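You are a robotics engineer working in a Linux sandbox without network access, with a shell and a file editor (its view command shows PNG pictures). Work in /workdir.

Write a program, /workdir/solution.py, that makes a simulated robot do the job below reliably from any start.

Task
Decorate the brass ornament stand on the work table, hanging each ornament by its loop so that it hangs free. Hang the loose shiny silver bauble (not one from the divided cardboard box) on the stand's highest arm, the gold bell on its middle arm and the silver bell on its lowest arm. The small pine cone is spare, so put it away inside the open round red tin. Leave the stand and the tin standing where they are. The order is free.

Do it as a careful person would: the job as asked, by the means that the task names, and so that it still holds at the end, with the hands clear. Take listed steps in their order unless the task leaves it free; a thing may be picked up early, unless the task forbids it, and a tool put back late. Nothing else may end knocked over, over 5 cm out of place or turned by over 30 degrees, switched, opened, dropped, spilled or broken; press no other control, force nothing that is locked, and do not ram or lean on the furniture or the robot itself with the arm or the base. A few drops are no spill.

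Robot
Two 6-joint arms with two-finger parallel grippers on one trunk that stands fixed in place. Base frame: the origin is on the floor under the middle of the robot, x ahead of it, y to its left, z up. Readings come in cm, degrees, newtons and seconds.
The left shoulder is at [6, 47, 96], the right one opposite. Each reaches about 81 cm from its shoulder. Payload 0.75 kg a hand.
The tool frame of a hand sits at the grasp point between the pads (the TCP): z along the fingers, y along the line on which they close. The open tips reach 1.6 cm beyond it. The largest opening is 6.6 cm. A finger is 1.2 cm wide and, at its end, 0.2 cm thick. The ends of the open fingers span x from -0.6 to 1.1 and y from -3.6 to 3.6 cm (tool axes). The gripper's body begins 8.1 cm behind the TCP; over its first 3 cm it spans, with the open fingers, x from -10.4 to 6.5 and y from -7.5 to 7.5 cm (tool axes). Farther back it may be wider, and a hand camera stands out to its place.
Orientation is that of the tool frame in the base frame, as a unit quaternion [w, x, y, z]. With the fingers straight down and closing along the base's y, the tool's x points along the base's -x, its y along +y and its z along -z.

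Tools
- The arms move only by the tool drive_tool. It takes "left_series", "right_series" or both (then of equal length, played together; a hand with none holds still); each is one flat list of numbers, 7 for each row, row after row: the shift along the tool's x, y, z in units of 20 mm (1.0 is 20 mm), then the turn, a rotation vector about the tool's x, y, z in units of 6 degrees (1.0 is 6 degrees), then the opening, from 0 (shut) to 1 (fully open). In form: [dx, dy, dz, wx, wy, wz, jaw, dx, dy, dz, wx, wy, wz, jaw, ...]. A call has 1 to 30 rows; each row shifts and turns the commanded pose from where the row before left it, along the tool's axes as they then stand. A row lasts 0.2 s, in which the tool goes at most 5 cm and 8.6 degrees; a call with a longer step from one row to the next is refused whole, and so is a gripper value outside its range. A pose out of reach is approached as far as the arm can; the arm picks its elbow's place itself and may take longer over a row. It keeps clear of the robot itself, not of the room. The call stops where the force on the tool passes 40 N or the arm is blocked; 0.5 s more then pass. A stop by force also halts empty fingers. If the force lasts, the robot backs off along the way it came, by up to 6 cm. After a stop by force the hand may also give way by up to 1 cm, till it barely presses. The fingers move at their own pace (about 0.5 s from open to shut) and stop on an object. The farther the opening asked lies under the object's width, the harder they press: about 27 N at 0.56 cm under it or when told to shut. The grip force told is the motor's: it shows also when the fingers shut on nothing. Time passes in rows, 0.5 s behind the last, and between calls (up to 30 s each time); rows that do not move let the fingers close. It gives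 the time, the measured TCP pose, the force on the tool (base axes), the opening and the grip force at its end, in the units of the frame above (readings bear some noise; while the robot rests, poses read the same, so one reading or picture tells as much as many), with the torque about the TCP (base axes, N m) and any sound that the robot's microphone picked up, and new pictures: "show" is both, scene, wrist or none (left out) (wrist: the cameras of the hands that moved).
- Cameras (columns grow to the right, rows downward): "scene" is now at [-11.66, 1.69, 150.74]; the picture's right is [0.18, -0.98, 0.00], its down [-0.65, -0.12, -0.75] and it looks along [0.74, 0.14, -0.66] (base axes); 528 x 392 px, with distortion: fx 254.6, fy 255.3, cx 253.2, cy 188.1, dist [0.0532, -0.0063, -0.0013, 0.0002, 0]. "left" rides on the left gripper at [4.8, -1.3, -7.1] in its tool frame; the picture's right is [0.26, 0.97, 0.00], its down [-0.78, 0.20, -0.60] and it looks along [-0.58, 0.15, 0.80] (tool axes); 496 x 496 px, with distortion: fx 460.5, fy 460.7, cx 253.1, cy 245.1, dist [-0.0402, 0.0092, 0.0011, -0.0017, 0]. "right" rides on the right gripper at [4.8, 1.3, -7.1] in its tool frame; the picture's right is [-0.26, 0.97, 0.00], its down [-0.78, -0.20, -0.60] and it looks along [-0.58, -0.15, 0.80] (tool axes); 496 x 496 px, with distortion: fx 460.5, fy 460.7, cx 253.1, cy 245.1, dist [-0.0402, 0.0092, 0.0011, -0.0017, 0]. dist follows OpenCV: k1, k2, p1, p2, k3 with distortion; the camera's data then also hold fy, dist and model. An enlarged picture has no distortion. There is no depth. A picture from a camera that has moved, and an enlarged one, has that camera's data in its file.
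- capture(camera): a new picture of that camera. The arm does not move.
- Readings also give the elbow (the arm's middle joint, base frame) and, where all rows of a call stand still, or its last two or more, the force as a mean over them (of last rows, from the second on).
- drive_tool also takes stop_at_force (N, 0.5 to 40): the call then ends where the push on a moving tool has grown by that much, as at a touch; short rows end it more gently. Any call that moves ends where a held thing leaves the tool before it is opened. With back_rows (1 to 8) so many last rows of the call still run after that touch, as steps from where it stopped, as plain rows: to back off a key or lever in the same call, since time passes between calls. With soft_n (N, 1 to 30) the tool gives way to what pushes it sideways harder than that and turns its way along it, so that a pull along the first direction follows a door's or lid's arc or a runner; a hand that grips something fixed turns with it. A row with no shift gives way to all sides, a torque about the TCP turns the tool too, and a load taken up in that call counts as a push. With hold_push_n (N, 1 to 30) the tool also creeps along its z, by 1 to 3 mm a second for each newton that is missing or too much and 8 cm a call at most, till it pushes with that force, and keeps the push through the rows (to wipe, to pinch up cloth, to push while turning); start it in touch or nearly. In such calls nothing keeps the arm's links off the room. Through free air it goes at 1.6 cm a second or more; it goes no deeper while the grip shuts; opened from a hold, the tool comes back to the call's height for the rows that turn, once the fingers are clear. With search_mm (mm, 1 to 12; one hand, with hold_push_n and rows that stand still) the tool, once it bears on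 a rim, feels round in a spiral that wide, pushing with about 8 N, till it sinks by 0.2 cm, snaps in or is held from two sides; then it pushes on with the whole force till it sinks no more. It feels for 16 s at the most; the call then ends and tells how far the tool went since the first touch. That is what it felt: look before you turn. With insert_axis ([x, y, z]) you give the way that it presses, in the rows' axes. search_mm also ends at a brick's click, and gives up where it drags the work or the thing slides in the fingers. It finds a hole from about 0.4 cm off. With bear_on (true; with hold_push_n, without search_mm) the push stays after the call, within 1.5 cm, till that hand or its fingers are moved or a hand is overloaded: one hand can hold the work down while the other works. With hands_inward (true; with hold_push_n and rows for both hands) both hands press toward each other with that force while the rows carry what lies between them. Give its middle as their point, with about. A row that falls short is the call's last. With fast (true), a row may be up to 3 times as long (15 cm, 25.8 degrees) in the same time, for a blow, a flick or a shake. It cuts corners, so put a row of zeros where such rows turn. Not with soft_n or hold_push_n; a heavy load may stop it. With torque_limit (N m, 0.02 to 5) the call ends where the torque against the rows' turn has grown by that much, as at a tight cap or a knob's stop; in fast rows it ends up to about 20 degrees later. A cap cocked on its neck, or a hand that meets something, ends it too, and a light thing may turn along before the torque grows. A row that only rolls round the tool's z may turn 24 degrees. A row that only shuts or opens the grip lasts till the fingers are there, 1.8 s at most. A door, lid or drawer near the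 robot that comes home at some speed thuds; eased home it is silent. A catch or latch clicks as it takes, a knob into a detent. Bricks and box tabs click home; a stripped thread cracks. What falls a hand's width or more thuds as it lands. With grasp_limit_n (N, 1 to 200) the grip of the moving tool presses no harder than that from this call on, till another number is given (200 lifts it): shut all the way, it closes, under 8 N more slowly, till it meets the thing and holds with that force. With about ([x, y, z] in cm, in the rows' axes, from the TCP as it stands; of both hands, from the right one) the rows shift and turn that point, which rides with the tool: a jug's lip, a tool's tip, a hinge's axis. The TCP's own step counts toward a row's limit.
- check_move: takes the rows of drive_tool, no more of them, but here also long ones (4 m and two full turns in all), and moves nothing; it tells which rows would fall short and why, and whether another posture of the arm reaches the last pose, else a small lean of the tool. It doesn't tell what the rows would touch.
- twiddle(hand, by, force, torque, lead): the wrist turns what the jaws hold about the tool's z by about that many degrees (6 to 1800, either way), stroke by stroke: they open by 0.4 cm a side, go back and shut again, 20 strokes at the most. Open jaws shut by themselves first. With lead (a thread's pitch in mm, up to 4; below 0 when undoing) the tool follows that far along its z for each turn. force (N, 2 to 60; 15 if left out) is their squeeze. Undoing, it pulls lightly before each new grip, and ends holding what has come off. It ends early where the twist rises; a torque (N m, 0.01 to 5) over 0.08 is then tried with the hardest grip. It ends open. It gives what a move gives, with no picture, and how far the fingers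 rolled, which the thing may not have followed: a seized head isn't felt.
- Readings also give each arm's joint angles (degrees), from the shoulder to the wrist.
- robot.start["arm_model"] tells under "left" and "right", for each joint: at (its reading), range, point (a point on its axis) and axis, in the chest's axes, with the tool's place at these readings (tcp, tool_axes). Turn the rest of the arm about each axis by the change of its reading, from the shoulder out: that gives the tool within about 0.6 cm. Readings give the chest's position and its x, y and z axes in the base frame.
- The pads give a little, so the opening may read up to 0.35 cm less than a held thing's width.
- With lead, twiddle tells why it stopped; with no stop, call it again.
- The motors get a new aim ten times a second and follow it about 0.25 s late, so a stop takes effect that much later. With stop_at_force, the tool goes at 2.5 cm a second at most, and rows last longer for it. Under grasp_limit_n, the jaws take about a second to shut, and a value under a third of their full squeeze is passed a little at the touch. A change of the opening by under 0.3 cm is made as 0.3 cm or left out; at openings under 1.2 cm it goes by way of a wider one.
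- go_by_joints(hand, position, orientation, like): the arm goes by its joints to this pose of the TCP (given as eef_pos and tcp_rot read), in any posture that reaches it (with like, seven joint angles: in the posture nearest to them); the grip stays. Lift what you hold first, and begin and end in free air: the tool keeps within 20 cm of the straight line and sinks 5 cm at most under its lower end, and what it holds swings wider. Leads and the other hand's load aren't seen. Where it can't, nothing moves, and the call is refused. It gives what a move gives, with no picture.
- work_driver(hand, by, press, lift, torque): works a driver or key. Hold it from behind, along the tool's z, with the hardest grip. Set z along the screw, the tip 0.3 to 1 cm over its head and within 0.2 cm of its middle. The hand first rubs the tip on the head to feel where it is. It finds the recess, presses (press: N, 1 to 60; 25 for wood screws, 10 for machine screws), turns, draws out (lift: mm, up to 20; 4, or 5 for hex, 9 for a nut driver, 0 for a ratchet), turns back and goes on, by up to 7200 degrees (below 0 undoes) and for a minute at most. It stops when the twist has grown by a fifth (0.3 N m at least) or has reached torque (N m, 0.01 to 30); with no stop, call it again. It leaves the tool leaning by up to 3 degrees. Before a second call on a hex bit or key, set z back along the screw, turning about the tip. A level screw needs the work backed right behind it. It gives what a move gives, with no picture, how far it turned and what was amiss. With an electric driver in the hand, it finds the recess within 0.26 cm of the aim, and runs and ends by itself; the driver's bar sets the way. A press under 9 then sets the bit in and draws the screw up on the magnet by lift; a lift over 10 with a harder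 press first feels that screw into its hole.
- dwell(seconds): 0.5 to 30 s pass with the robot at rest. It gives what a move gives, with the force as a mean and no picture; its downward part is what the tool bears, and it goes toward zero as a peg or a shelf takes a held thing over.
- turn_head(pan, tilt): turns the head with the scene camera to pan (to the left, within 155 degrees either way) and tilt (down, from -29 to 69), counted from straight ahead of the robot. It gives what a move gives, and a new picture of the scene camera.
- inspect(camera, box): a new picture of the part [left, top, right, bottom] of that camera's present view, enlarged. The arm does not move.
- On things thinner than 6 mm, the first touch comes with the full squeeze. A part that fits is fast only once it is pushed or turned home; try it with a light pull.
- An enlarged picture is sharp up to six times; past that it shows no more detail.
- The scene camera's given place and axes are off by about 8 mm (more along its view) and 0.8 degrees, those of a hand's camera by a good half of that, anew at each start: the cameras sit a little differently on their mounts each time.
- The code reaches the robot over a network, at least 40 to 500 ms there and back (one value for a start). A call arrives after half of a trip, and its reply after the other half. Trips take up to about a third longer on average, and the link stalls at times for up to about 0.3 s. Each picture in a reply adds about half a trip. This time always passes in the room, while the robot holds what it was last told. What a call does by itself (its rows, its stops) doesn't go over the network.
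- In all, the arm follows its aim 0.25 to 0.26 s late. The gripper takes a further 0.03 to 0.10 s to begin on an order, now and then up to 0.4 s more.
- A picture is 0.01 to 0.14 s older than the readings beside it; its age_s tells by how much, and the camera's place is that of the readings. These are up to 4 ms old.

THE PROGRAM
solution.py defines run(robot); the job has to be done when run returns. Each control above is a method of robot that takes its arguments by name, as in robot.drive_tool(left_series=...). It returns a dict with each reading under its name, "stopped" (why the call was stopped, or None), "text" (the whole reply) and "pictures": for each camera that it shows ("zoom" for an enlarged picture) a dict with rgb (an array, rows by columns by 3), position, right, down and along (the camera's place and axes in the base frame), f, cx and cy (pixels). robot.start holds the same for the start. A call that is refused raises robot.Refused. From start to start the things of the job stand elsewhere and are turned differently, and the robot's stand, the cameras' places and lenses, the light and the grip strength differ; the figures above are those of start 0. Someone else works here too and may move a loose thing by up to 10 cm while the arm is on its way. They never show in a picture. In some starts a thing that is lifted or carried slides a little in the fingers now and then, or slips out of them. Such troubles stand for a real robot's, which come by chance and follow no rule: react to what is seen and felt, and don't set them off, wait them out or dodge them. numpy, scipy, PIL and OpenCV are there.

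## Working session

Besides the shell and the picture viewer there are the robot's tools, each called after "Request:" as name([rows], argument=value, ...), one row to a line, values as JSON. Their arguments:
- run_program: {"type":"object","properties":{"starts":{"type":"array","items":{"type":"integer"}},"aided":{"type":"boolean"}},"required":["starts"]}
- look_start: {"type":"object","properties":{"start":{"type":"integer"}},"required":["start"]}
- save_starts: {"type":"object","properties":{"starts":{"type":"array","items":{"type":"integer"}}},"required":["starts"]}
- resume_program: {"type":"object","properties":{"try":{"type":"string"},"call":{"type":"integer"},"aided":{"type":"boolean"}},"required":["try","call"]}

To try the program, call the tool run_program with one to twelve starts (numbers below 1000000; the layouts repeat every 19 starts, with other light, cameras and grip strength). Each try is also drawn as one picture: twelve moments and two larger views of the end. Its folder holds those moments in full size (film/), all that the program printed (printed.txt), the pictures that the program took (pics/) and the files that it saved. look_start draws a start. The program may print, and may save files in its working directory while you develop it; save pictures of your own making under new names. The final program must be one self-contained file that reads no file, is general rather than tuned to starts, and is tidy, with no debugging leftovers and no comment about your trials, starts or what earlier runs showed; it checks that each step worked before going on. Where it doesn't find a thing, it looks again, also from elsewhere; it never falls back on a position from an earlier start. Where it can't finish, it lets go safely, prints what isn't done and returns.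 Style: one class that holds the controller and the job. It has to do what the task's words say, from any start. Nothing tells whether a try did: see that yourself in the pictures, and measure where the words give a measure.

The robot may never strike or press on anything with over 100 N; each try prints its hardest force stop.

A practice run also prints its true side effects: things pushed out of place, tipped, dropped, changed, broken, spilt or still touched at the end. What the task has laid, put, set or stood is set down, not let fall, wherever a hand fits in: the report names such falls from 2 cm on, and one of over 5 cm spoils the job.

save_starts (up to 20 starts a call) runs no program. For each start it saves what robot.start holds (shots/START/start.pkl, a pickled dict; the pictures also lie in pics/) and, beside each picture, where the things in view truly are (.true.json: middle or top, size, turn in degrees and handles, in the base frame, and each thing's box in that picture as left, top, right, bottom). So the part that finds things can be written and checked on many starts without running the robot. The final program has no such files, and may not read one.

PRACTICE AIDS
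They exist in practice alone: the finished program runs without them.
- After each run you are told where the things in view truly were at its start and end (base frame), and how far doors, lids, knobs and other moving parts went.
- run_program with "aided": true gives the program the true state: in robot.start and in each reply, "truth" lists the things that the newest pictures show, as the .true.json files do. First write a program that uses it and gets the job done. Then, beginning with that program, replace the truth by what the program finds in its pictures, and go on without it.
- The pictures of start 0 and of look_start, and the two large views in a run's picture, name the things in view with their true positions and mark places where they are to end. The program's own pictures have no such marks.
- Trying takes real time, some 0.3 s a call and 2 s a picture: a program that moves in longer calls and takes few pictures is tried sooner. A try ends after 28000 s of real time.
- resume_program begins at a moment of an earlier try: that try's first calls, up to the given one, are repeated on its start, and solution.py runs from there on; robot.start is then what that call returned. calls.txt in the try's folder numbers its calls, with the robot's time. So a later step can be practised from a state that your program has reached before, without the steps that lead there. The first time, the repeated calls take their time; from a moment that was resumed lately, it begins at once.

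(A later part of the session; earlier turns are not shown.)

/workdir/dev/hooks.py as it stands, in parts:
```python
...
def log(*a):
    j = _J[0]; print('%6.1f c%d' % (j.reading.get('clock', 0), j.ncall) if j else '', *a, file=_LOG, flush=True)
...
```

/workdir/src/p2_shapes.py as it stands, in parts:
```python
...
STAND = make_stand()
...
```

```bash
cd /workdir && cat > dev/lg.sh <<'E'
#!/bin/bash
# lg.sh run from to : compact log between sim times
awk -v a=${2:-0} -v b=${3:-1e9} '$1>=a && $1<=b' runs/$1/log.txt | grep -vE "follow|learn_from_fingers|learn (left|right|scene) True|learn_from_stand STAND share 0.[6-9]|!! (travel|glide|hang|follow|plan|pick_up|stow)" | sed -E 's/yz [-0-9.]+ xz [-0-9.]+//g; s/hold \[[^]]*\]//; s/  +/ /g; s/\.([] ])/\1/g; s/\[ /[/g; s/ \]/]/g; s/locate //; s/share //; s/wire /w/; s/seen /s/; s/^ //' | cut -c1-${W:-170}
E
chmod +x dev/lg.sh; for s in 0 8 1 4; do tail -1 runs/009_start$s/log.txt; done; dev/lg.sh 009_start1 60 330
```

```text
 508.0 c203 end real 953 cpu 91
 621.3 c232 end real 1172 cpu 120
 606.6 c258 end real 1415 cpu 323
 552.1 c203 end real 1047 cpu 92
61.5 c15 calibrate right
85.3 c27 22 search TIN 0.82 w0.00 s1.00 n 1 scene spots 1 at [68.02 -15.88 75.71] axis [0 -0.01 1] tint [-1.44 0.52 -0.46]
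85.3 c27 23 search BELL 0.72 w0.85 s1.00 n 1 scene spots 1 at [69.32 18.12 75.8] axis [0 -0.01 1] tint [-0.54 0.39 0.11]
85.3 c27 24 search BAUBLE 0.74 w0.86 s1.00 n 1 scene spots 1 at [75.61 26.62 78.52] axis [0.67 0.64 -0.38] tint [-0.15 -0.13 -0.03]
85.3 c27 25 search BELL 0.61 w0.61 s1.00 n 1 scene spots 1 at [45.75 0.45 75.82] axis [-0 -0 1] tint [-0.29 0.02 -0.01]
85.3 c27 26 search CONE 0.78 w0.68 s1.00 n 1 scene spots 1 at [48.36 -7.96 75.83] axis [0 -0 1] tint [-0.99 -0 -0.04]
85.3 c27 surveyed [('tin', 'err 0.2'), ('gold bell', 'err 0.1'), ('silver bauble', 'err 0.7'), ('silver bell', 'err 0.2'), ('pine cone', 'err 0.1')]
85.3 c27 handle gold bell
85.3 c27 plan gold bell left True cost 11.5 | pick head -43 pitch 38 | goal head -54 pitch 33 tilt 10 yaw 39 q [21 61 58 54 21 -72] [26 40 66 49 30 -56] cpu 0.1
96.8 c29 watch right [-2.7 -23.53 29.56]
103.2 c31 27 go_and_see BELL 0.69 w0.86 s1.00 n 1 at [69.11 17.99 75.81] axis [-0 0 1]
103.2 c31 plan gold bell left True cost 10.2 | pick head -53 pitch 38 | goal head -60 pitch 38 tilt 0 yaw 40 q [18 63 53 57 31 -81] [25 43 57 41 42 -62] cpu 0.2
103.2 c31 pick_up left gold bell
107.7 c33 28 pick_up BELL 0.63 w0.75 s0.79 n 1 d [-0.2 0.5 0.1 0.3 -0.1 -0.3]
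109.7 c35 29 pick_up BELL 0.65 w0.80 s0.83 n 1 d [-0 0.1 -0 -0.1 0.1 0.2]
116.4 c37 jaw left 0 -> 3.67 12.5
119.0 c38 hang left gold bell
123.7 c42 32 measure_grip BELL 0.46 w0.48 s0.74 n 2 d [0.1 -0.6 -0.4 2.3 -2.4 0.3]
123.7 c42 grip True change [-0.09 -0.33 0.71 -2.25 0.8 2.27] loop in arm [12.79 -0.28 -0.32]
126.5 c45 34 measure_grip BELL 0.49 w0.50 s0.76 n 2 d [0.2 -0.1 -0.5 -1.9 2.4 -1.3]
126.5 c45 grip True change [0.28 0.34 0.38 2.84 -0.43 -1.64] loop in arm [13.7 -0.35 0.2]
135.8 c50 36 measure_grip BELL 0.48 w0.37 s0.75 n 2 d [0.1 0.2 0.3 -1 -3.3 -21.3]
135.8 c50 37 measure_grip BELL 0.47 w0.36 s0.75 n 2 d [0.1 0.2 0.3 -1.1 -3.2 -22]
135.8 c50 grip False change [0 0 0 0 -0 0] loop in arm [7.53 -0.19 0.24]
141.4 c53 39 measure_grip BELL 0.45 w0.34 s0.77 n 2 d [0.1 0.2 0.2 -1.1 -1.5 -20.5]
141.4 c53 40 measure_grip BELL 0.46 w0.38 s0.76 n 2 d [0.1 0.2 0.2 -1.6 -2.4 -25.6]
141.4 c53 grip False change [0 0 0 0 -0 0] loop in arm [13.44 0.21 0.17]
147.1 c54 watch right [-13.68 -21 43]
148.5 c57 42 measure_grip BELL 0.43 w0.32 s0.77 n 2 d [0 0.1 0.3 2.1 -2 -0.1]
148.5 c57 43 measure_grip BELL 0.43 w0.33 s0.77 n 2 d [0 0.1 0.3 2.2 -2.1 0.5]
148.5 c57 grip False change [0 0 0 0 -0 0] loop in arm [13.56 -0 0.35]
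155.6 c58 watch right [-10.22 -28.2 24]
157.1 c61 45 measure_grip BELL 0.48 w0.31 s0.76 n 2 d [0.2 0.1 0.2 1.9 -0.9 -0.6]
157.1 c61 46 measure_grip BELL 0.48 w0.34 s0.77 n 2 d [0.1 0.2 0.2 -0.7 -5.9 -35.6]
157.1 c61 grip False change [0 0 0 0 -0 0] loop in arm [13.37 0.04 0.32]
163.2 c62 watch right [-20.28 -11.82 34.94]
164.6 c65 48 measure_grip BELL 0.55 w0.40 s0.73 n 2 d [0.2 0.2 0.2 0.1 -0.8 -9.6]
164.6 c65 49 measure_grip BELL 0.55 w0.39 s0.73 n 2 d [0.2 0.2 0.2 0.3 -0.5 -8.1]
164.6 c65 grip False change [0 0 0 0 -0 0] loop in arm [13.35 0 0.3]
164.6 c65 !! handle the loop cannot be seen
164.6 c65 put_back left gold bell
171.0 c66 set_down left gold bell
174.8 c67 let_go left gold bell
176.9 c68 jaw left 6.6 -> 6.6 0.1
193.1 c75 51 search TIN 0.82 w0.00 s1.00 n 1 scene spots 1 at [67.97 -16.05 75.77] axis [0 -0.01 1] tint [-1.44 0.52 -0.46]
193.1 c75 52 search BELL 0.73 w0.81 s1.00 n 1 scene spots 1 at [68.47 18.99 75.86] axis [0.01 -0 1] tint [-0.57 0.39 0.11]
193.1 c75 53 search BAUBLE 0.74 w0.87 s1.00 n 1 scene spots 1 at [75.51 26.44 78.6] axis [0.66 0.65 -0.38] tint [-0.14 -0.13 -0.03]
193.1 c75 54 search BELL 0.60 w0.63 s1.00 n 1 scene spots 1 at [45.68 0.26 75.86] axis [-0 -0 1] tint [-0.29 0.02 -0.01]
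193.1 c75 55 search CONE 0.78 w0.67 s1.00 n 1 scene spots 1 at [48.32 -8.16 75.88] axis [0 -0 1] tint [-0.98 -0 -0.04]
193.1 c75 surveyed [('tin', 'err 0.1'), ('gold bell', 'err 0.1'), ('silver bauble', 'err 0.6'), ('silver bell', 'err 0.3'), ('pine cone', 'err 0.2')]
193.1 c75 handle silver bauble
193.1 c75 !! handle no grasp leads to its place
193.1 c79 57 search TIN 0.81 w0.00 s1.00 n 1 scene spots 1 at [68.11 -15.98 75.76] axis [0 -0.01 1] tint [-1.44 0.52 -0.46]
193.1 c79 58 search BELL 0.73 w0.80 s1.00 n 1 scene spots 1 at [68.39 19.04 75.85] axis [0 0 1] tint [-0.57 0.38 0.11]
193.1 c79 59 search BAUBLE 0.75 w0.86 s1.00 n 1 scene spots 1 at [75.38 26.54 78.57] axis [0.67 0.64 -0.38] tint [-0.13 -0.13 -0.03]
193.1 c79 60 search BELL 0.62 w0.64 s1.00 n 1 scene spots 1 at [45.68 0.25 75.86] axis [-0 -0 1] tint [-0.29 0.02 -0.01]
193.1 c79 61 search CONE 0.77 w0.67 s1.00 n 1 scene spots 1 at [48.38 -8.17 75.87] axis [0 0 1] tint [-0.98 -0 -0.04]
193.1 c79 surveyed [('tin', 'err 0.2'), ('gold bell', 'err 0.2'), ('silver bauble', 'err 0.6'), ('silver bell', 'err 0.3'), ('pine cone', 'err 0.1')]
193.1 c79 handle silver bell
193.1 c79 plan silver bell left True cost 4.2 | pick head 3 pitch 38 | goal head -22 pitch 38 tilt 0 yaw 0 q [64 57 66 -68 52 104] [50 40 74 -56 25 65] cpu 0.2
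207.5 c80 watch right [-14.03 -39.56 24.6]
214.5 c81 TRUTH silver bell [46 0.7 76] -> [39.2 -4.4 76] [0 0 1]
214.5 c82 62 go_and_see BELL 0.27 w0.23 s1.00 n 1 at [46.97 -2.78 75.69] axis [-0 0 1]
214.5 c82 !! handle the silver bell is not where it was
227.7 c88 64 search TIN 0.79 w0.00 s1.00 n 1 scene spots 1 at [68.1 -16.07 75.75] axis [0 -0.01 1] tint [-1.44 0.52 -0.46]
227.7 c88 65 search BELL 0.74 w0.81 s1.00 n 1 scene spots 1 at [68.47 18.98 75.85] axis [0 0 1] tint [-0.57 0.39 0.11]
227.7 c88 66 search BAUBLE 0.73 w0.86 s1.00 n 1 scene spots 1 at [75.5 26.45 78.57] axis [0.66 0.65 -0.38] tint [-0.13 -0.13 -0.03]
227.7 c88 67 search BELL NONE scene spots 1
227.7 c88 68 search BELL 0.65 w0.69 s1.00 n 1 scene spots 101 at [36.93 -4.78 78.67] axis [0.96 -0.07 -0.27] tint [-0.46 0.04 -0.02]
227.7 c88 69 search CONE 0.77 w0.66 s1.00 n 1 scene spots 1 at [48.35 -8.2 75.88] axis [0 -0 1] tint [-1 0 -0.04]
227.7 c88 surveyed [('tin', 'err 0.2'), ('gold bell', 'err 0.1'), ('silver bauble', 'err 0.6'), ('silver bell', 'err 3.6'), ('pine cone', 'err 0.2')]
227.7 c88 handle pine cone
227.7 c88 plan pine cone right True cost 13.6 | pick head 9 pitch 60 | goal head 28 pitch 60 tilt 0 q [49 42 82 -31 36 65] [26 62 41 3 47 -1] cpu 0.4
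240.9 c90 70 go_and_see CONE 0.74 w0.73 s1.00 n 1 at [48.49 -8.01 75.82] axis [0 0 1]
240.9 c90 plan pine cone right True cost 13.7 | pick head 9 pitch 60 | goal head 28 pitch 60 tilt 0 q [49 42 81 -30 37 64] [26 62 41 3 47 -1] cpu 0.3
240.9 c90 pick_up right pine cone
243.7 c92 71 pick_up CONE 0.75 w0.69 s0.80 n 1 d [-0 -0.1 -0 -0.4 -0.1 -1.3]
245.9 c94 72 pick_up CONE 0.66 w0.44 s0.86 n 1 d [-0.1 0 0.1 -0.1 -0 -0.1]
251.7 c96 jaw right 0 -> 4.38 11.7
254.3 c97 stow right pine cone
259.0 c100 73 stow TIN 0.73 w0.00 s1.00 n 1 d [-0.1 0 0.1 -0 -0.1 -1.1]
259.0 c100 74 stow TIN 0.70 w0.00 s0.64 n 2 d [-0.2 0.1 0.2 0.2 0.2 1.5]
261.1 c103 75 stow TIN 0.73 w0.00 s0.90 n 1 d [0 -0 -0 -0.2 -0 0.2]
261.1 c103 76 stow TIN 0.71 w0.00 s0.62 n 2 d [-0.1 0 0.1 0.1 0.2 1.1]
261.1 c103 set_down right pine cone
270.4 c108 let_go right pine cone
272.4 c109 jaw right 5.779999999999999 -> 5.78 0.0
284.4 c112 jaw right 6.6 -> 6.58 0.0
284.4 c116 78 search TIN 0.78 w0.00 s1.00 n 1 scene spots 1 at [68.07 -16.17 75.76] axis [0 -0.01 1] tint [-1.36 0.4 -0.35]
284.4 c116 79 search BELL 0.74 w0.81 s1.00 n 1 scene spots 1 at [68.48 18.97 75.85] axis [0 0 1] tint [-0.57 0.39 0.11]
284.4 c116 80 search BAUBLE 0.73 w0.85 s1.00 n 1 scene spots 1 at [75.52 26.45 78.57] axis [0.67 0.64 -0.38] tint [-0.14 -0.13 -0.03]
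284.4 c116 81 search BELL 0.72 w0.74 s1.00 n 1 scene spots 1 at [39.37 -4.84 75.78] axis [-0.02 -0.01 1] tint [-0.53 0.04 -0.02]
284.4 c116 82 search CONE NONE scene spots 1
284.4 c116 83 search CONE 0.55 w0.40 s1.00 n 1 scene spots 101 at [34.92 -4.72 79.45] axis [0.89 -0.21 -0.41] tint [-0.62 0.03 -0.02]
284.4 c116 surveyed [('tin', 'err 0.2'), ('gold bell', 'err 0.1'), ('silver bauble', 'err 0.6'), ('silver bell', 'err 0.1'), ('pine cone', 'err 34.3')]
284.4 c116 handle gold bell
284.4 c116 plan gold bell left True cost 8.7 | pick head -56 pitch 38 | goal head -62 pitch 38 tilt 0 yaw 30 q [17 62 54 58 35 -85] [24 44 56 41 44 -63] cpu 0.1
296.3 c117 watch right [-8.18 -22.56 24]
302.8 c119 84 go_and_see BELL 0.71 w0.84 s1.00 n 1 at [68.4 18.89 75.75] axis [-0.01 0 1]
302.8 c119 plan gold bell left True cost 8.1 | pick head -55 pitch 38 | goal head -62 pitch 38 tilt 0 yaw 30 q [17 61 56 60 32 -87] [24 44 56 41 44 -63] cpu 0.1
302.8 c119 pick_up left gold bell
306.8 c121 85 pick_up BELL 0.60 w0.68 s0.80 n 1 d [-0.3 0.6 0.2 0.3 -0.2 -0.6]
308.8 c123 86 pick_up BELL 0.61 w0.70 s0.85 n 1 d [0.3 -0.4 -0 0.3 -0.5 -2.2]
316.2 c125 jaw left 0 -> 3.34 12.6
318.8 c126 hang left gold bell
323.7 c130 89 measure_grip BELL 0.45 w0.40 s0.59 n 2 d [-0.1 0 -0.4 -1 0 3.7]
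323.7 c130 90 measure_grip BELL 0.50 w0.64 s0.65 n 2 d [-0 0 -0.5 -2.1 0.5 -59.7]
323.7 c130 grip True change [0.45 0.18 0.22 48.5 -1.28 34.81] loop in arm [13.63 -0.12 0.57]
323.7 c130 !! handle its place is out of reach with this grip
323.7 c130 put_back left gold bell
329.9 c131 set_down left gold bell
```

```bash
cd /workdir; wc -l src/*.py; cat src/p1_base.py src/p2_shapes.py
```

```text
   87 src/p1_base.py
   99 src/p2_shapes.py
  124 src/p3_arm.py
  268 src/p4_vis.py
  322 src/p5_job.py
  103 src/p6_find.py
  368 src/p7_job.py
 1371 total
"""Hangs three ornaments on the brass stand and puts the spare pine cone into the tin.

Things are found by fitting their outlines to pictures. Pictures of the stand and of the fingers also
calibrate the arms and cameras. One hand carries, while the other hand's camera watches the loop.
Lengths are in cm, angles in radians, and poses are 4 x 4 frames in the robot's base frame.
"""
from itertools import product
from types import SimpleNamespace as Data

import cv2
import numpy as np
from numpy.linalg import inv, norm
from scipy.spatial.transform import Rotation

X, Y, Z = np.eye(3)
DEGREE = np.pi / 180


# ---------------------------------------------------------------- frames

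def unit(vector):
    return vector / norm(vector, axis=-1, keepdims=True)


def frame(place=(0, 0, 0), spin=(0, 0, 0)):
    """Frames from places and rotation vectors."""
    place, spin = np.broadcast_arrays(np.asarray(place, float), np.asarray(spin, float))
    pose = np.zeros(place.shape[:-1] + (4, 4))
    pose[..., :3, :3] = Rotation.from_rotvec(np.array(spin).reshape(-1, 3)).as_matrix().reshape(place.shape + (3,))
    pose[..., :3, 3], pose[..., 3, 3] = place, 1
    return pose


def from_axes(place, *axes):
    pose = frame(place)
    pose[..., :3, :3] = np.stack(axes, -1)
    return pose


def about(axis, angle):
    return frame(spin=np.multiply.outer(angle, axis))


def around(pivot, spin):
    return frame(pivot, spin) @ frame(-pivot)


def place_of(pose):
    return pose[..., :3, 3]


def spin_of(pose):
    return Rotation.from_matrix(pose[..., :3, :3]).as_rotvec()


def apply(pose, points):
    return points @ np.swapaxes(pose[..., :3, :3], -1, -2) + place_of(pose)


def difference(pose, other, anchor):
    """The shift of an anchor point and the turn that lead from the other pose to this one."""
    return np.r_[apply(pose, anchor) - apply(other, anchor), spin_of(pose @ inv(other))]


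def spread(shift, turn):
    """Six deviations from those of a shift (cm) and a turn (degrees)."""
    return np.r_[np.broadcast_to(shift, 3), np.broadcast_to(turn, 3) * DEGREE]


def grid(*ranges):
    return np.array(list(product(*ranges)), float).T


def circle(count):
    angle = np.arange(count) * 2 * np.pi / count
    return np.column_stack([np.cos(angle), np.sin(angle), 0 * angle])


def balls(centres, radius):
    centres = np.reshape(centres, (-1, 3))
    return np.column_stack([centres, np.broadcast_to(radius, len(centres))])


def carried(pose, spheres):
    return balls(apply(pose, spheres[:, :3]), spheres[:, 3])


# ---------------------------------------------------------------- the things

TABLE_HEIGHT = 76.0
LOOP_RADIUS, WIRE_RADIUS = 1.88, 0.08
ROD_RADIUS, ROD_LENGTH, ROD_TIP = 0.25, 10.0, np.array([10.8, 0, 0.8])
ARMS = {'highest': frame(33 * Z), 'middle': frame(26 * Z, -65 * DEGREE * Z), 'lowest': frame(20 * Z, 65 * DEGREE * Z)}
RING = circle(48)[:, [0, 2, 1]]


def make_shape(profile, middle, size, solid=None, creases=(), rods=(), loop=None, ball=None, pitch=0.25, **more):
    """A turned body (radius and height pairs, from the foot up) with straight rods, a wire loop or a ball.

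    All of it lies within `size` of the height `middle` on its axis; `solid` holds spheres that stand for it."""
    points, tangents, radii = [np.zeros((0, 3))], [np.zeros((0, 3))], [np.zeros(0)]
    for start, end, radius, gap in rods:
        count = max(2, round(norm(end - start) / gap))
        points.append(start + np.outer((np.arange(count) + 0.5) / count, end - start))
        tangents.append(np.tile(unit(end - start), (count, 1)))
        radii.append(np.full(count, radius))
    if loop:
        points.append(loop * Z + LOOP_RADIUS * RING)
        tangents.append(np.cross(RING, Y))
        radii.append(np.full(len(RING), WIRE_RADIUS))
    return Data(profile=np.array(profile, float), middle=middle * Z, size=size, solid=solid, creases=creases, loop=loop,
                ball=ball, pitch=pitch, wires=(np.vstack(points), np.vstack(tangents), np.concatenate(radii)), **more)


def make_stand():
    rods = [(3.3 * Z, 35.9 * Z, 0.55, 1.0)]
    solid = [balls(np.linspace(3 * Z, 38 * Z, 24), 0.9), balls(6.5 * circle(18) + 0.2 * Z, 1.1),
             balls(3.6 * circle(7) - 0.5 * Z, 2.3)]
    for arm in ARMS.values():
        root, bend, tip = apply(arm, np.array([0.9 * X, ROD_LENGTH * X, ROD_TIP]))
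        rods += [(root, bend, ROD_RADIUS, 0.5), (bend, tip, ROD_RADIUS, 0.3)]
        solid.append(balls([*np.linspace(root, bend, 8), tip], 0.45))
    profile = [(0, 0), (7.5, 0), (7.5, 0.8), (1.6, 1.8), (0.55, 3), (0, 3.01), (0, 36.09), (0.55, 36.1), (1, 37.1),
               (0, 38.5)]
    return make_shape(profile, 20, 22, np.vstack(solid), (2,), rods, pitch=0.5, density=11,
                      rests=[about(Z, np.arange(0, 360, 6) * DEGREE)])


def make_fingers(opening):
    """The edges of both fingertips that a hand's camera sees, in the tool frame."""
    inner, outer = np.array([-0.17, opening / 2, 1.6]), np.array([0.82, opening / 2, 1.6])
    ridge = outer + 0.16 * Y
    edges = [(inner, outer, 0.06), (inner, inner + [-1.21, 0.33, -3.5], 0.15), (ridge, ridge + [0.41, 0.85, -2], 0.08)]
    return make_shape([(0, 0), (0, 0.01)], 1.0, 4.5,
                      rods=[(a * side, b * side, 0, gap) for a, b, gap in edges for side in ([1, 1, 1], [1, -1, 1])])


def upright(count):
    return about(Z, np.arange(count) * np.pi / count)


def lying(height, tilt, rolls):
    roll, heading = grid(rolls, np.arange(0, 360, 22.5)) * DEGREE
    return frame(height * Z) @ about(Z, heading) @ about(X, tilt * DEGREE) @ about(Z, roll)


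def grasps(height, depth, pitches, rolls, best_pitch):
    """Tool poses in a thing's own frame, with costs, that hold it at a height on its axis, `depth` behind the TCP."""
    bearing, pitch, roll = grid(range(0, 360, 12), pitches, rolls)
    poses = (frame(height * Z) @ about(Z, bearing * DEGREE) @ about(Y, (90 + pitch) * DEGREE)
             @ about(Z, roll * DEGREE) @ frame([-0.25, 0, depth]))
    return Data(poses=poses, costs=((pitch - best_pitch) / 45) ** 2)


STAND = make_stand()
BELL = make_shape([(0, 0), (2.8, 0), (2.06, 1.44), (1.82, 2.6), (1.59, 3.97), (1.09, 5.05), (0, 5.5)], 4.0, 5.5,
                  balls([0.6 * Z, 3.5 * Z], [2.8, 2.0]), (5,), loop=7.24, density=18, widths=(2.4, 5.2),
                  rests=[upright(8), lying(2.72, 102, (0, 45, 90, 135))],
                  grasps=grasps(3.15, 0.4, range(-50, 66, 8), (0, 180), 25))
BAUBLE = make_shape([(0, 2.9), (0.57, 2.9), (0.57, 3.72), (0, 3.72)], 1.0, 6.6, balls(0 * Z, 3.0), (2,), loop=5.6,
                    ball=3.0, density=18, widths=(4.8, 6.3), rests=[lying(3.0, 113, (0,)), lying(3.0, 103, (45, 90, 135))],
                    grasps=grasps(0, 0.4, range(-60, 61, 10), range(0, 360, 15), 0))
CONE = make_shape([(0, 0), (1, 0), (2, 1), (2.25, 2.2), (2, 3.7), (1.2, 5.2), (0.5, 6.2), (0, 6.2)], 4.0, 6.0,
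                  balls([2.2 * Z, 4.4 * Z], [2.5, 1.8]), loop=8.0, density=6, widths=(2.4, 5.6),
                  rests=[upright(8), lying(2.7, 100, (0, 60, 120))],
                  grasps=grasps(3.7, -0.6, range(-60, 81, 10), (0, 180), 40))
TIN = make_shape([(0, 0), (5.05, 0), (5.05, 5.45), (0, 5.45)], 2.75, 6.0,
                 balls([5.5 * circle(30) + height * Z for height in (2.8, 5.0)], 0.5), (2,), pitch=0.4, density=12,
                 rests=[upright(1)])

# A thing's name, shape and arm, and the least and most that it is brighter, warmer and greener than the table.
THINGS = [('tin', TIN, None, [-3, 0.1, -2], [-0.4, 2, -0.22]),
          ('gold bell', BELL, 'middle', [-1.3, 0.2, -0.03], [0.3, 1.2, 0.4]),
          ('silver bauble', BAUBLE, 'highest', [-0.8, -0.6, -0.15], [0.6, 0.12, 0.12]),
          ('silver bell', BELL, 'lowest', [-0.68, -0.5, -0.1], [0.5, 0.2, 0.1]),
          ('pine cone', CONE, None, [-1.8, -0.3, -0.16], [-0.52, 0.2, 0.08])]


def solid_loop(shape):
    return balls(shape.loop * Z + LOOP_RADIUS * RING[::4], 0.3) if shape.loop else np.zeros((0, 4))


def solid_of(shape):
    return np.vstack([shape.solid, solid_loop(shape)])
```

```bash
cd /workdir; cat src/p3_arm.py src/p4_vis.py
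```

```text
# ---------------------------------------------------------------- the arms

OTHER = {'left': 'right', 'right': 'left'}
SIDE = {'left': -1, 'right': 1}
UPPER_ARM, FOREARM, HAND_LENGTH, FULL_OPENING = np.array([5.95, 0, 30]), 30.0, 20.0, 6.6
UPPER_ARM_SLANT = np.arctan2(UPPER_ARM[0], UPPER_ARM[2])
LOWEST, HIGHEST = np.radians([[-170, -98, 24, -168, 14, -168], [170, 66, 160, 168, 120, 168]])
EASY, PARKED = np.radians([[-170, -98, 45, -168, 18, -168], [-25, -25, 85, 0, 95, 0]])
TRUNK = balls(np.linspace([4, -60, 74], [4, 60, 74], 13), 14)
FINGERS = slice(6, 14)


def shoulder(hand):
    return np.array([6.0, -47.0 * SIDE[hand], 96.0])


def links(hand, joints):
    """The frames of the upper arm, the forearm and the tool."""
    angles = np.moveaxis(joints * [SIDE[hand], 1, 1, SIDE[hand], 1, SIDE[hand]], -1, 0)
    upper = frame(shoulder(hand)) @ about(Z, angles[0]) @ about(Y, angles[1])
    fore = upper @ frame(UPPER_ARM) @ about(Y, angles[2])
    wrist = fore @ frame(FOREARM * Z) @ about(Z, angles[3]) @ about(Y, angles[4]) @ about(Z, angles[5])
    return upper, fore, wrist @ frame(HAND_LENGTH * Z)


def solve(hand, tool):
    """The joint angles for tool poses, elbow up; out of reach, the elbow comes out straight."""
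    wrist = apply(tool, -HAND_LENGTH * Z) - shoulder(hand)
    span, upper = norm(wrist, axis=-1), norm(UPPER_ARM)
    bend = np.arccos(np.clip((span ** 2 - upper ** 2 - FOREARM ** 2) / (2 * upper * FOREARM), -1, 1))
    waist = np.arctan2(wrist[..., 1], wrist[..., 0])
    lean = np.arccos(wrist[..., 2] / span) - np.arctan2(FOREARM * np.sin(bend), upper + FOREARM * np.cos(bend))
    rest = about(Y, -lean - bend) @ about(Z, -waist) @ tool
    return np.stack([SIDE[hand] * waist, lean - UPPER_ARM_SLANT, bend + UPPER_ARM_SLANT,
                     SIDE[hand] * np.arctan2(rest[..., 1, 2], rest[..., 0, 2]),
                     np.arccos(np.clip(rest[..., 2, 2], -1, 1)),
                     SIDE[hand] * np.arctan2(rest[..., 2, 1], -rest[..., 2, 0])], -1)


def strain(joints):
    """A cost that grows towards the ends of the joints' ranges and is infinite beyond them. A stretched elbow costs
    too, since the joints' friction then reads as a large force."""
    room = np.minimum(joints - LOWEST, HIGHEST - joints) / (15 * DEGREE)
    stretch = np.maximum(58 - joints[..., 2] / DEGREE, 0) / 15
    return np.where((room > 0).all(-1), 2 * (np.maximum(1 - room, 0) ** 2).sum(-1) + 2 * stretch ** 2, np.inf)


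def straight_way(hand, start, goal, shares):
    """Postures between two others in which the wrist turns evenly while the TCP keeps near the straight line."""
    path, (first, last) = start + shares * (goal - start), place_of(links(hand, np.array([start, goal]))[2])
    for _ in range(8):
        tools = links(hand, path)[2]
        shifted = frame(0.5 * (first + shares * (last - first) - place_of(tools))) @ tools
        path[:, :3] = solve(hand, shifted)[:, :3]
    return path


def lag(hand, joints):
    """How far the joints rest beyond their command, by weight and friction, after falling and after rising angles."""
    upper, fore, tool = links(hand, joints)
    levers = np.array([upper[:3, :3] @ unit(UPPER_ARM), fore[:3, 2], tool[:3, 2]]) @ np.cross(upper[:3, 1], Z)
    return np.radians([[0.15, levers @ [1.76, 1.94, 0.75] - 1.01, levers @ [0, 0.75, 0.07] + 0.05, 0.2, 0.35, 0.2],
                       [-0.15, levers @ [0.57, 0.17, 0.2] - 0.72, levers @ [0, 0.49, 0.07] - 0.65, -0.2, -0.2, -0.2]])


def arm_boxes(hand, joints, opening, load=()):
    """An arm as rounded boxes (frames, half sizes, radii), with spheres in the tool frame as its load."""
    upper, fore, tool = links(hand, joints)
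    parts = [([0, 0, -10.3], [3, 7.5, 2.2], 0), ([-6.6, 0, -11], [4.6, 2.6, 3], 0), ([0, 0, -17.5], [3.2, 3.2, 5.5], 0),
             ([4.35, 1.3 * SIDE[hand], -8.9], [2.35, 2, 2.1], 0)]
    for (near, far), side in product([(0, 1.5), (1.5, 3.2), (3.2, 5.5), (5.5, 9.7)], (-1, 1)):
        depth = 0.25 * near + 0.75 * far
        low = np.array([-0.17 - 0.345 * depth, opening / 2 + 0.095 * near, 1.6 - far])
        high = np.array([0.82 + 0.205 * depth, opening / 2 + min(0.16 + 0.425 * depth, 2.6), 1.6 - near])
        parts.append(((low + high) / 2 * [1, side, 1], (high - low) / 2, 0))
    parts += [(sphere[:3], [0, 0, 0], sphere[3]) for sphere in load]
    centres, halves, radii = zip(*parts)
    limbs = np.stack([upper @ frame(0.75 * UPPER_ARM, UPPER_ARM_SLANT * Y), fore @ frame(FOREARM / 2 * Z)], -3)
    return Data(frames=np.concatenate([limbs, tool[..., None, :, :] @ frame(centres)], -3),
                halves=np.vstack([7.5 * Z, 15 * Z, halves]), radii=np.r_[4.5, 4, radii])


def arm_balls(hand, joints):
    """Generous spheres round an arm, for the other one to keep away from."""
    upper, fore, tool = links(hand, joints)
    hand_points = np.array([[0, 0, -15], [0, 5, -10], [0, -5, -10], [-7, 0, -11], [4, 0, -9], [0, 0, -2]])
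    return balls(np.vstack([np.linspace(place_of(upper), place_of(fore), 4), apply(tool, hand_points),
                            np.linspace(place_of(fore), apply(fore, FOREARM * Z), 5)[1:]]), 7.5)


def clearance(boxes, spheres, floor):
    """The least distance from an arm's boxes to the spheres and the table top, which the fingers may come closer to."""
    axes, places = boxes.frames[..., :3, :3].astype(np.float32), place_of(boxes.frames).astype(np.float32)
    outside = np.abs(spheres[:, :3].astype(np.float32) @ axes - places[..., None, :] @ axes)
    outside = np.maximum(outside - boxes.halves[:, None].astype(np.float32), 0)
    gaps = np.sqrt(np.einsum('...i,...i', outside, outside)) - spheres[:, 3].astype(np.float32)
    heights = places[..., 2] - (np.abs(axes[..., 2, :]) * boxes.halves).sum(-1) - floor
    heights[..., FINGERS] += np.minimum(2 * heights[..., FINGERS] - 0.9, 1.3)
    return (np.minimum(gaps.min(-1), heights) - boxes.radii).min(-1)


def hidden(eyes, points, boxes):
    """Whether one of the boxes lies between an eye and a point."""
    back, halves = inv(boxes.frames), boxes.halves + boxes.radii[:, None] + 0.15
    start, end = (np.einsum('bij,...j->...bi', back[:, :3, :3], ends) + place_of(back) for ends in (eyes, points))
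    low, high = ((side * halves - start) / (end - start + 1e-9) for side in (-1, 1))
    enter, leave = np.minimum(low, high).max(-1), np.maximum(low, high).min(-1)
    return ((enter < leave) & (enter > 0) & (enter < 1)).any(-1)


def cubes(spheres):
    return Data(frames=frame(spheres[:, :3]), halves=0 * spheres[:, :3], radii=spheres[:, 3])


def joined(*sets):
    return Data(**{key: np.concatenate([vars(boxes)[key] for boxes in sets]) for key in vars(sets[0])})


def resampled(path, lengths, shares):
    """The rows of a path at shares of its length; `lengths` are those of its legs."""
    travelled = np.r_[0, np.cumsum(lengths + 1e-9)]
    return np.column_stack([np.interp(shares * travelled[-1], travelled, column) for column in path.T])


# ---------------------------------------------------------------- pictures

OPPONENT = np.array([[1 / 3, 0.7, -0.4], [1 / 3, 0, 0.8], [1 / 3, -0.7, -0.4]], np.float32)
CONTRAST, CELL = 0.03, 8


def make_view(picture):
    """A picture as a pinhole view, whose pose has the axes right, down and along."""
    rgb = np.ascontiguousarray(picture['rgb'], np.uint8)
    f, cx, cy = picture['f'], picture['cx'], picture['cy']
    if 'dist' in picture:
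        lens, ideal = (np.array([[f, 0, cx], [0, fy, cy], [0, 0, 1]]) for fy in (picture['fy'], f))
        maps = cv2.initUndistortRectifyMap(lens, np.array(picture['dist'], float), None, ideal, rgb.shape[1::-1],
                                           cv2.CV_32FC1)
        rgb = cv2.remap(rgb, *maps, cv2.INTER_CUBIC, borderMode=cv2.BORDER_REPLICATE)
    pose = from_axes(picture['position'], picture['right'], picture['down'], picture['along'])
    return Data(rgb=rgb, pose=frame(place_of(pose), spin_of(pose)), f=f, centre=np.array([cx, cy]), boxes=None)


def project(view, points):
    local = apply(inv(view.pose), points)
    return view.centre + view.f * local[..., :2] / np.maximum(local[..., 2:], 1.0)


def ray(view, pixel):
    return unit(view.pose[:3, :3] @ np.r_[pixel - view.centre, view.f])


def in_sight(view, points):
    pixels = project(view, points)
    inside = ((pixels > 3) & (pixels < np.array(view.rgb.shape[1::-1]) - 4)).all(-1)
    return inside if view.boxes is None else inside & ~hidden(place_of(view.pose), points, view.boxes)


def patch(view, middle, radius, density):
    """The part of a view round a place, turned to face it and scaled to `density` pixels a cm there."""
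    eye = place_of(view.pose)
    along = unit(middle - eye)
    right = unit(np.cross(view.pose[:3, 1], along))
    pose = from_axes(eye, right, np.cross(along, right), along)
    f, half = density * norm(middle - eye), int(radius * density)
    source = np.array([[view.f, 0, view.centre[0]], [0, view.f, view.centre[1]], [0, 0, 1]])
    warp = source @ (inv(view.pose) @ pose)[:3, :3] @ inv([[f, 0, half], [0, f, half], [0, 0, 1]])
    image = view.rgb.astype(np.float32)
    if view.f > f:
        image = cv2.GaussianBlur(image, (0, 0), 0.4 * view.f / f)
    size, back = (2 * half + 1,) * 2, cv2.WARP_INVERSE_MAP
    rgb = cv2.warpPerspective(image, warp, size, flags=cv2.INTER_LINEAR | back, borderMode=cv2.BORDER_REPLICATE)
    clear = cv2.warpPerspective(np.ones(image.shape[:2], np.uint8), warp, size, flags=cv2.INTER_NEAREST | back)
    return Data(rgb=rgb, tones=cv2.GaussianBlur(np.log(rgb + 25) @ OPPONENT, (0, 0), 0.7), pose=pose, f=f, whole=view,
                centre=np.array([half, half], float), clear=cv2.erode(clear, np.ones((5, 5), np.uint8)), maps=None)


def sample(image, pixels):
    flat = np.asarray(pixels, np.float32).reshape(len(pixels), -1, 2)
    values = cv2.remap(image, flat, None, cv2.INTER_LINEAR, borderMode=cv2.BORDER_REPLICATE)
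    return values.reshape(pixels.shape[:-1] + image.shape[2:])


# ---------------------------------------------------------------- outlines

def outline(shape, eye):
    """Points, tangents and rod radii (0 at a plain edge) of what an eye sees of a shape, in the shape's frame."""
    bearing, distance = np.arctan2(eye[1], eye[0]), np.hypot(eye[0], eye[1]) + 1e-6
    profile, sides = shape.profile, np.diff(shape.profile, axis=0)
    normals = unit(sides[:, ::-1] * [1, -1])
    facing = normals[:, 0] * profile[:-1, 0] - normals[:, 1] * (eye[2] - profile[:-1, 1])
    limits = np.arccos(np.clip(facing / (np.maximum(normals[:, 0], 1e-6) * distance), -1, 1))
    points, tangents = [], []
    for start, side, limit in zip(profile, sides, limits):
        count = round(norm(side) / shape.pitch)
        if 0 < limit < np.pi and count and start[0] + side[0] / 2 > 0.1:
            along = start + np.outer((np.arange(count) + 0.5) / count, side)
            for angle in (bearing - limit, bearing + limit):
                spread = np.array([[np.cos(angle), np.sin(angle), 0], Z])
                points.append(along @ spread)
                tangents.append(np.tile(unit(side) @ spread, (count, 1)))
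    for index, (radius, height) in enumerate(profile[1:-1], 1):
        low, high = sorted(limits[index - 1:index + 1])
        low = 0 if index in shape.creases else low
        convex = sides[index - 1, 0] * sides[index, 1] > sides[index - 1, 1] * sides[index, 0]
        count = round((high - low) * radius / shape.pitch) if convex else 0
        angle = low + (np.arange(count) + 0.5) / max(count, 1) * (high - low)
        angle = bearing + np.r_[angle, -angle]
        points.append(np.column_stack([radius * np.cos(angle), radius * np.sin(angle), height + 0 * angle]))
        tangents.append(np.column_stack([-np.sin(angle), np.cos(angle), 0 * angle]))
    if shape.ball:
        towards, sine = unit(eye), min(shape.ball / norm(eye), 0.95)
        across = unit(np.cross(towards, [0.31, 0.52, 0.79]))
        rim = circle(72) @ [across, np.cross(towards, across), towards]
        points.append(shape.ball * (sine * towards + np.sqrt(1 - sine ** 2) * rim))
        tangents.append(np.cross(towards, rim))
    points, tangents = np.vstack(points + [shape.wires[0]]), np.vstack(tangents + [shape.wires[1]])
    radii = np.r_[np.zeros(len(points) - len(shape.wires[2])), shape.wires[2]]
    sight = points[:, None] + unit(eye - points)[:, None] * np.linspace(0.4, 8, 20)[:, None]
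    wall = np.interp(sight[..., 2], profile[:, 1], profile[:, 0], left=0, right=0)
    inside = (np.hypot(sight[..., 0], sight[..., 1]) < wall - 0.06) | (norm(sight, axis=-1) < (shape.ball or 0) - 0.06)
    seen = ~inside.any(1)
    return points[seen], tangents[seen], radii[seen]


def drawn(part, shape, pose):
    """The outline in a patch: points, pixels, unit normals, half widths (0 at a plain edge) and what is in sight."""
    eye = place_of(part.pose)
    points, tangents, radii = outline(shape, apply(inv(pose), eye))
    points, ahead = apply(pose, points), apply(pose, points + 0.05 * tangents)
    pixels = project(part, points)
    normals = unit(project(part, ahead) - pixels + 1e-9)[:, ::-1] * [1, -1]
    widths = radii * part.f / np.maximum((points - eye) @ part.pose[:3, 2], 1)
    return points, pixels, normals, widths, in_sight(part.whole, points)


def edge_maps(part):
    """How clearly an edge of each of eight directions passes near each pixel; clutter counts nothing."""
    if part.maps is None:
        dx, dy = (cv2.Sobel(part.tones, cv2.CV_32F, *order, scale=1 / 8) for order in ((1, 0), (0, 1)))
        xx, xy, yy = (cv2.GaussianBlur((a * b).sum(-1), (0, 0), 0.8) for a, b in ((dx, dx), (dx, dy), (dy, dy)))
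        total, maps = xx + yy, []
        gain = np.sqrt(total) / (np.sqrt(total) + CONTRAST) * part.clear
        for angle in np.arange(8) * np.pi / 4:
            agreement = ((xx - yy) * np.float32(np.cos(angle)) + 2 * xy * np.float32(np.sin(angle))) / (total + 1e-7)
            maps.append(cv2.dilate(gain * np.maximum(agreement, 0) ** 2, np.ones((3, 3), np.uint8)))
        mean = np.mean(maps, 0)
        part.maps = [cv2.GaussianBlur(layer - mean, (0, 0), 0.8) for layer in maps]
    return part.maps


def slide(part, shape, pose, reach):
    """Slides an outline over a patch by up to `reach` pixels; gives the best score and its pixel shift."""
    _, pixels, normals, widths, _ = drawn(part, shape, pose)
    thick = widths > 2
    flank = (widths * thick)[:, None] * normals
    pixels, normals = np.vstack([pixels + flank, (pixels - flank)[thick]]), np.vstack([normals, normals[thick]])
    layers = np.round(np.arctan2(normals[:, 1], normals[:, 0]) * 8 / np.pi).astype(int) % 8
    maps, size = edge_maps(part), len(part.tones)
    total = np.zeros((2 * reach + 1,) * 2, np.float32)
    for (x, y), layer in zip(np.round(pixels).astype(int) - reach, layers):
        left, top, right, bottom = max(x, 0), max(y, 0), min(x + len(total), size), min(y + len(total), size)
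        if left < right and top < bottom:
            total[top - y:bottom - y, left - x:right - x] += maps[layer][top:bottom, left:right]
    _, score, _, where = cv2.minMaxLoc(total)
    return score / max(len(pixels), 1), np.array(where, float) - reach


def edge_profiles(part, pixels, normals, widths, offsets):
    """The strength (0 to 1) of the expected edge, rod or wire at offsets along each normal."""
    across = normals[:, None, None]
    along = across[..., ::-1] * [1, -1] * np.array([-1.5, 0, 1.5])[:, None]

    def slope(shift):
        spots = pixels[:, None, None] + across * (offsets + shift[:, None])[:, :, None, None] + along
        return (sample(part.tones, spots + 0.6 * across) - sample(part.tones, spots - 0.6 * across)).mean(2) / 1.2

    half = np.where(widths > 0, np.maximum(widths, 1.2), 0)
    near, far = slope(-half), slope(half)
    pair = np.sqrt(norm(near, axis=-1) * norm(far, axis=-1))
    ridge = np.sqrt(np.maximum(-(near * far).sum(-1), 0))
    strength = np.where(((widths > 0) & (widths < 2))[:, None], ridge, pair)
    return strength / (strength + CONTRAST)


def match_edges(part, shape, pose, reach):
    """For each outline point: its pixel distance to the nearest edge, that edge's strength, how the distance
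    changes with the pose, whether it belongs to the loop and whether it is in sight."""
    points, pixels, normals, widths, visible = drawn(part, shape, pose)
    offsets = np.arange(-2 * reach - 1, 2 * reach + 1.1, 0.5)
    strength = edge_profiles(part, pixels, normals, widths, offsets)
    before, here, after = strength[:, :-2], strength[:, 1:-1], strength[:, 2:]
    peaks = here * ((here >= before) & (here > after))
    best = np.arange(len(points)), np.argmax(peaks * np.exp(-0.5 * (offsets[1:-1] / reach) ** 2), 1)
    bend = np.minimum(before[best] + after[best] - 2 * here[best], -1e-6)
    errors = offsets[1:-1][best[1]] + np.clip(0.25 * (before[best] - after[best]) / bend, -0.25, 0.25)
    local = apply(inv(part.pose), points)
    depth = np.maximum(local[:, 2:], 1)
    slopes = np.hstack([normals, -(normals * local[:, :2]).sum(1, keepdims=True) / depth]) * part.f / depth
    slopes = slopes @ part.pose[:3, :3].T
    rows = np.hstack([slopes, np.cross(points - apply(pose, shape.middle), slopes)])
    return errors, peaks[best] * visible, rows, widths > 0, visible


def fit(parts, shape, pose, expected, deviations):
    """Draws a pose onto the edges in the patches, held to an expected one by six deviations (shift, turn).

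    Gives the pose, its covariance, a score, the share of the outline that is in sight, and the shares of the
    outline and of the wires in sight that lie on edges."""
    weight = np.diag(np.asarray(deviations, float) ** -2)
    for reach in (6, 4, 3, 2, 1.5, 1.2, 1.2):
        matches = zip(*(match_edges(part, shape, pose, reach) for part in parts))
        errors, strength, rows, wire, visible = (np.concatenate(column) for column in matches)
        strayed, step = difference(pose, expected, shape.middle), np.zeros(6)
        for _ in range(4):
            weights = strength ** 2 / (1 + ((errors - rows @ step) / (0.45 * reach)) ** 2) ** 2
            normal = rows.T @ (rows * weights[:, None]) + weight
            step = np.linalg.solve(normal, rows.T @ (weights * errors) - weight @ strayed)
        pose = frame(step[:3]) @ around(apply(pose, shape.middle), step[3:]) @ pose
    support = np.clip(strength * 2.5 - 0.5, 0, 1) * np.exp(-0.5 * (errors / 0.8) ** 2)
    return Data(pose=pose, covariance=inv(normal), parts=parts, shape=shape, seen=visible.mean(),
                share=support.sum() / (visible.sum() + 5), wire_share=support[wire].sum() / (visible[wire].sum() + 3),
                score=np.where(visible, support, 0.2).mean() - 0.004 * strayed @ weight @ strayed)


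def candidates(view, shape, guesses, reach, density, resting):
    """Slides each guess over a view by up to `reach` cm; gives the resulting (score, pose) pairs, best first.

    Resting things keep their height; others swing round the eye, as they would if the camera were turned."""
    eye, middles = place_of(view.pose), apply(guesses, shape.middle)
    part = patch(view, middles.mean(0), shape.size + reach + norm(np.ptp(middles, axis=0)) / 2, density)
    found = []
    for guess, middle in zip(guesses, middles):
        score, shift = slide(part, shape, guess, round(reach * density))
        line = ray(part, project(part, middle) + shift)
        if resting and line[2] < -0.15:
            found.append((score, frame(eye + line * (middle[2] - eye[2]) / line[2] - middle) @ guess))
        else:
            found.append((score, around(eye, np.cross(unit(middle - eye), line)) @ guess))
    return sorted(found, key=lambda pair: -pair[0])


def locate(views, shape, guesses, reach, density, deviations, expected=None, tries=4):
    """The best fit of a shape near the guesses. With no expected pose, it is taken to rest as they do."""
    fits = []
    for view in views:
        for _, pose in candidates(view, shape, guesses, reach, max(density / 2, 4), expected is None)[:tries]:
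            parts = [patch(each, apply(pose, shape.middle), shape.size + 1.5, density) for each in views]
            fits.append(fit(parts, shape, pose, pose if expected is None else expected, deviations))
    return max(fits, key=lambda result: result.score)


def resting_deviations(pose):
    return spread([3, 3, 0.25], [1, 1, 30]) if pose[2, 2] > 0.9 else spread([3, 3, 0.5], 10)


def resting_at(shape, rests, spot):
    """Resting poses, moved so that the shape's middle is above a spot on the table."""
    return frame(spot - apply(rests, shape.middle) * [1, 1, 0]) @ rests


def locate_resting(view, shape, spot, reach, density):
    """The best fit of a shape that rests near a spot in any of its ways; the first way is the most likely."""
    fits = [locate([view], shape, resting_at(shape, rests, spot), reach, density, resting_deviations(rests[0]), tries=3)
            for rests in shape.rests]
    return max(fits, key=lambda found: found.score + 0.04 * (found is fits[0]))


def tint(view, shape, pose):
    """By how much a shape's body is brighter, warmer and greener than what lies round it."""
    part = patch(view, apply(pose, shape.middle), shape.size + 3, 6)
    _, pixels, _, widths, _ = drawn(part, shape, pose)
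    body = cv2.fillConvexPoly(0 * part.clear, cv2.convexHull(pixels[widths == 0].round().astype(np.int32)), 1)
    inside, outside = (cv2.distanceTransform(mask, cv2.DIST_L2, 3) for mask in (body, 1 - body))
    return np.median(part.tones[inside > 2], 0) - np.median(part.tones[outside > 4], 0)


def search(view, shape, spots, guesses, plausible):
    """The best plausible fit of a resting shape within a cell's reach of the spots that are in sight, or None."""
    density, tried, fits = min(shape.density, 10), [], []
    hits = [hit for spot in spots[in_sight(view, spots + shape.middle / 2)]
            for hit in candidates(view, shape, resting_at(shape, guesses, spot), 0.6 * CELL, min(density, 8), True)[:1]]
    for _, pose in sorted(hits, key=lambda hit: -hit[0])[:30]:
        spot = np.r_[apply(pose, shape.middle)[:2], spots[0, 2]]
        if len(tried) < 4 and all(norm(spot - other) > 3 for other in tried) and plausible(pose):
            tried.append(spot)
            found = locate_resting(view, shape, spot, 2.5, density)
            if found.share > 0.5 and found.seen > 0.5 and plausible(found.pose):
                fits.append(found)
    return max(fits, key=lambda found: found.score, default=None)
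```

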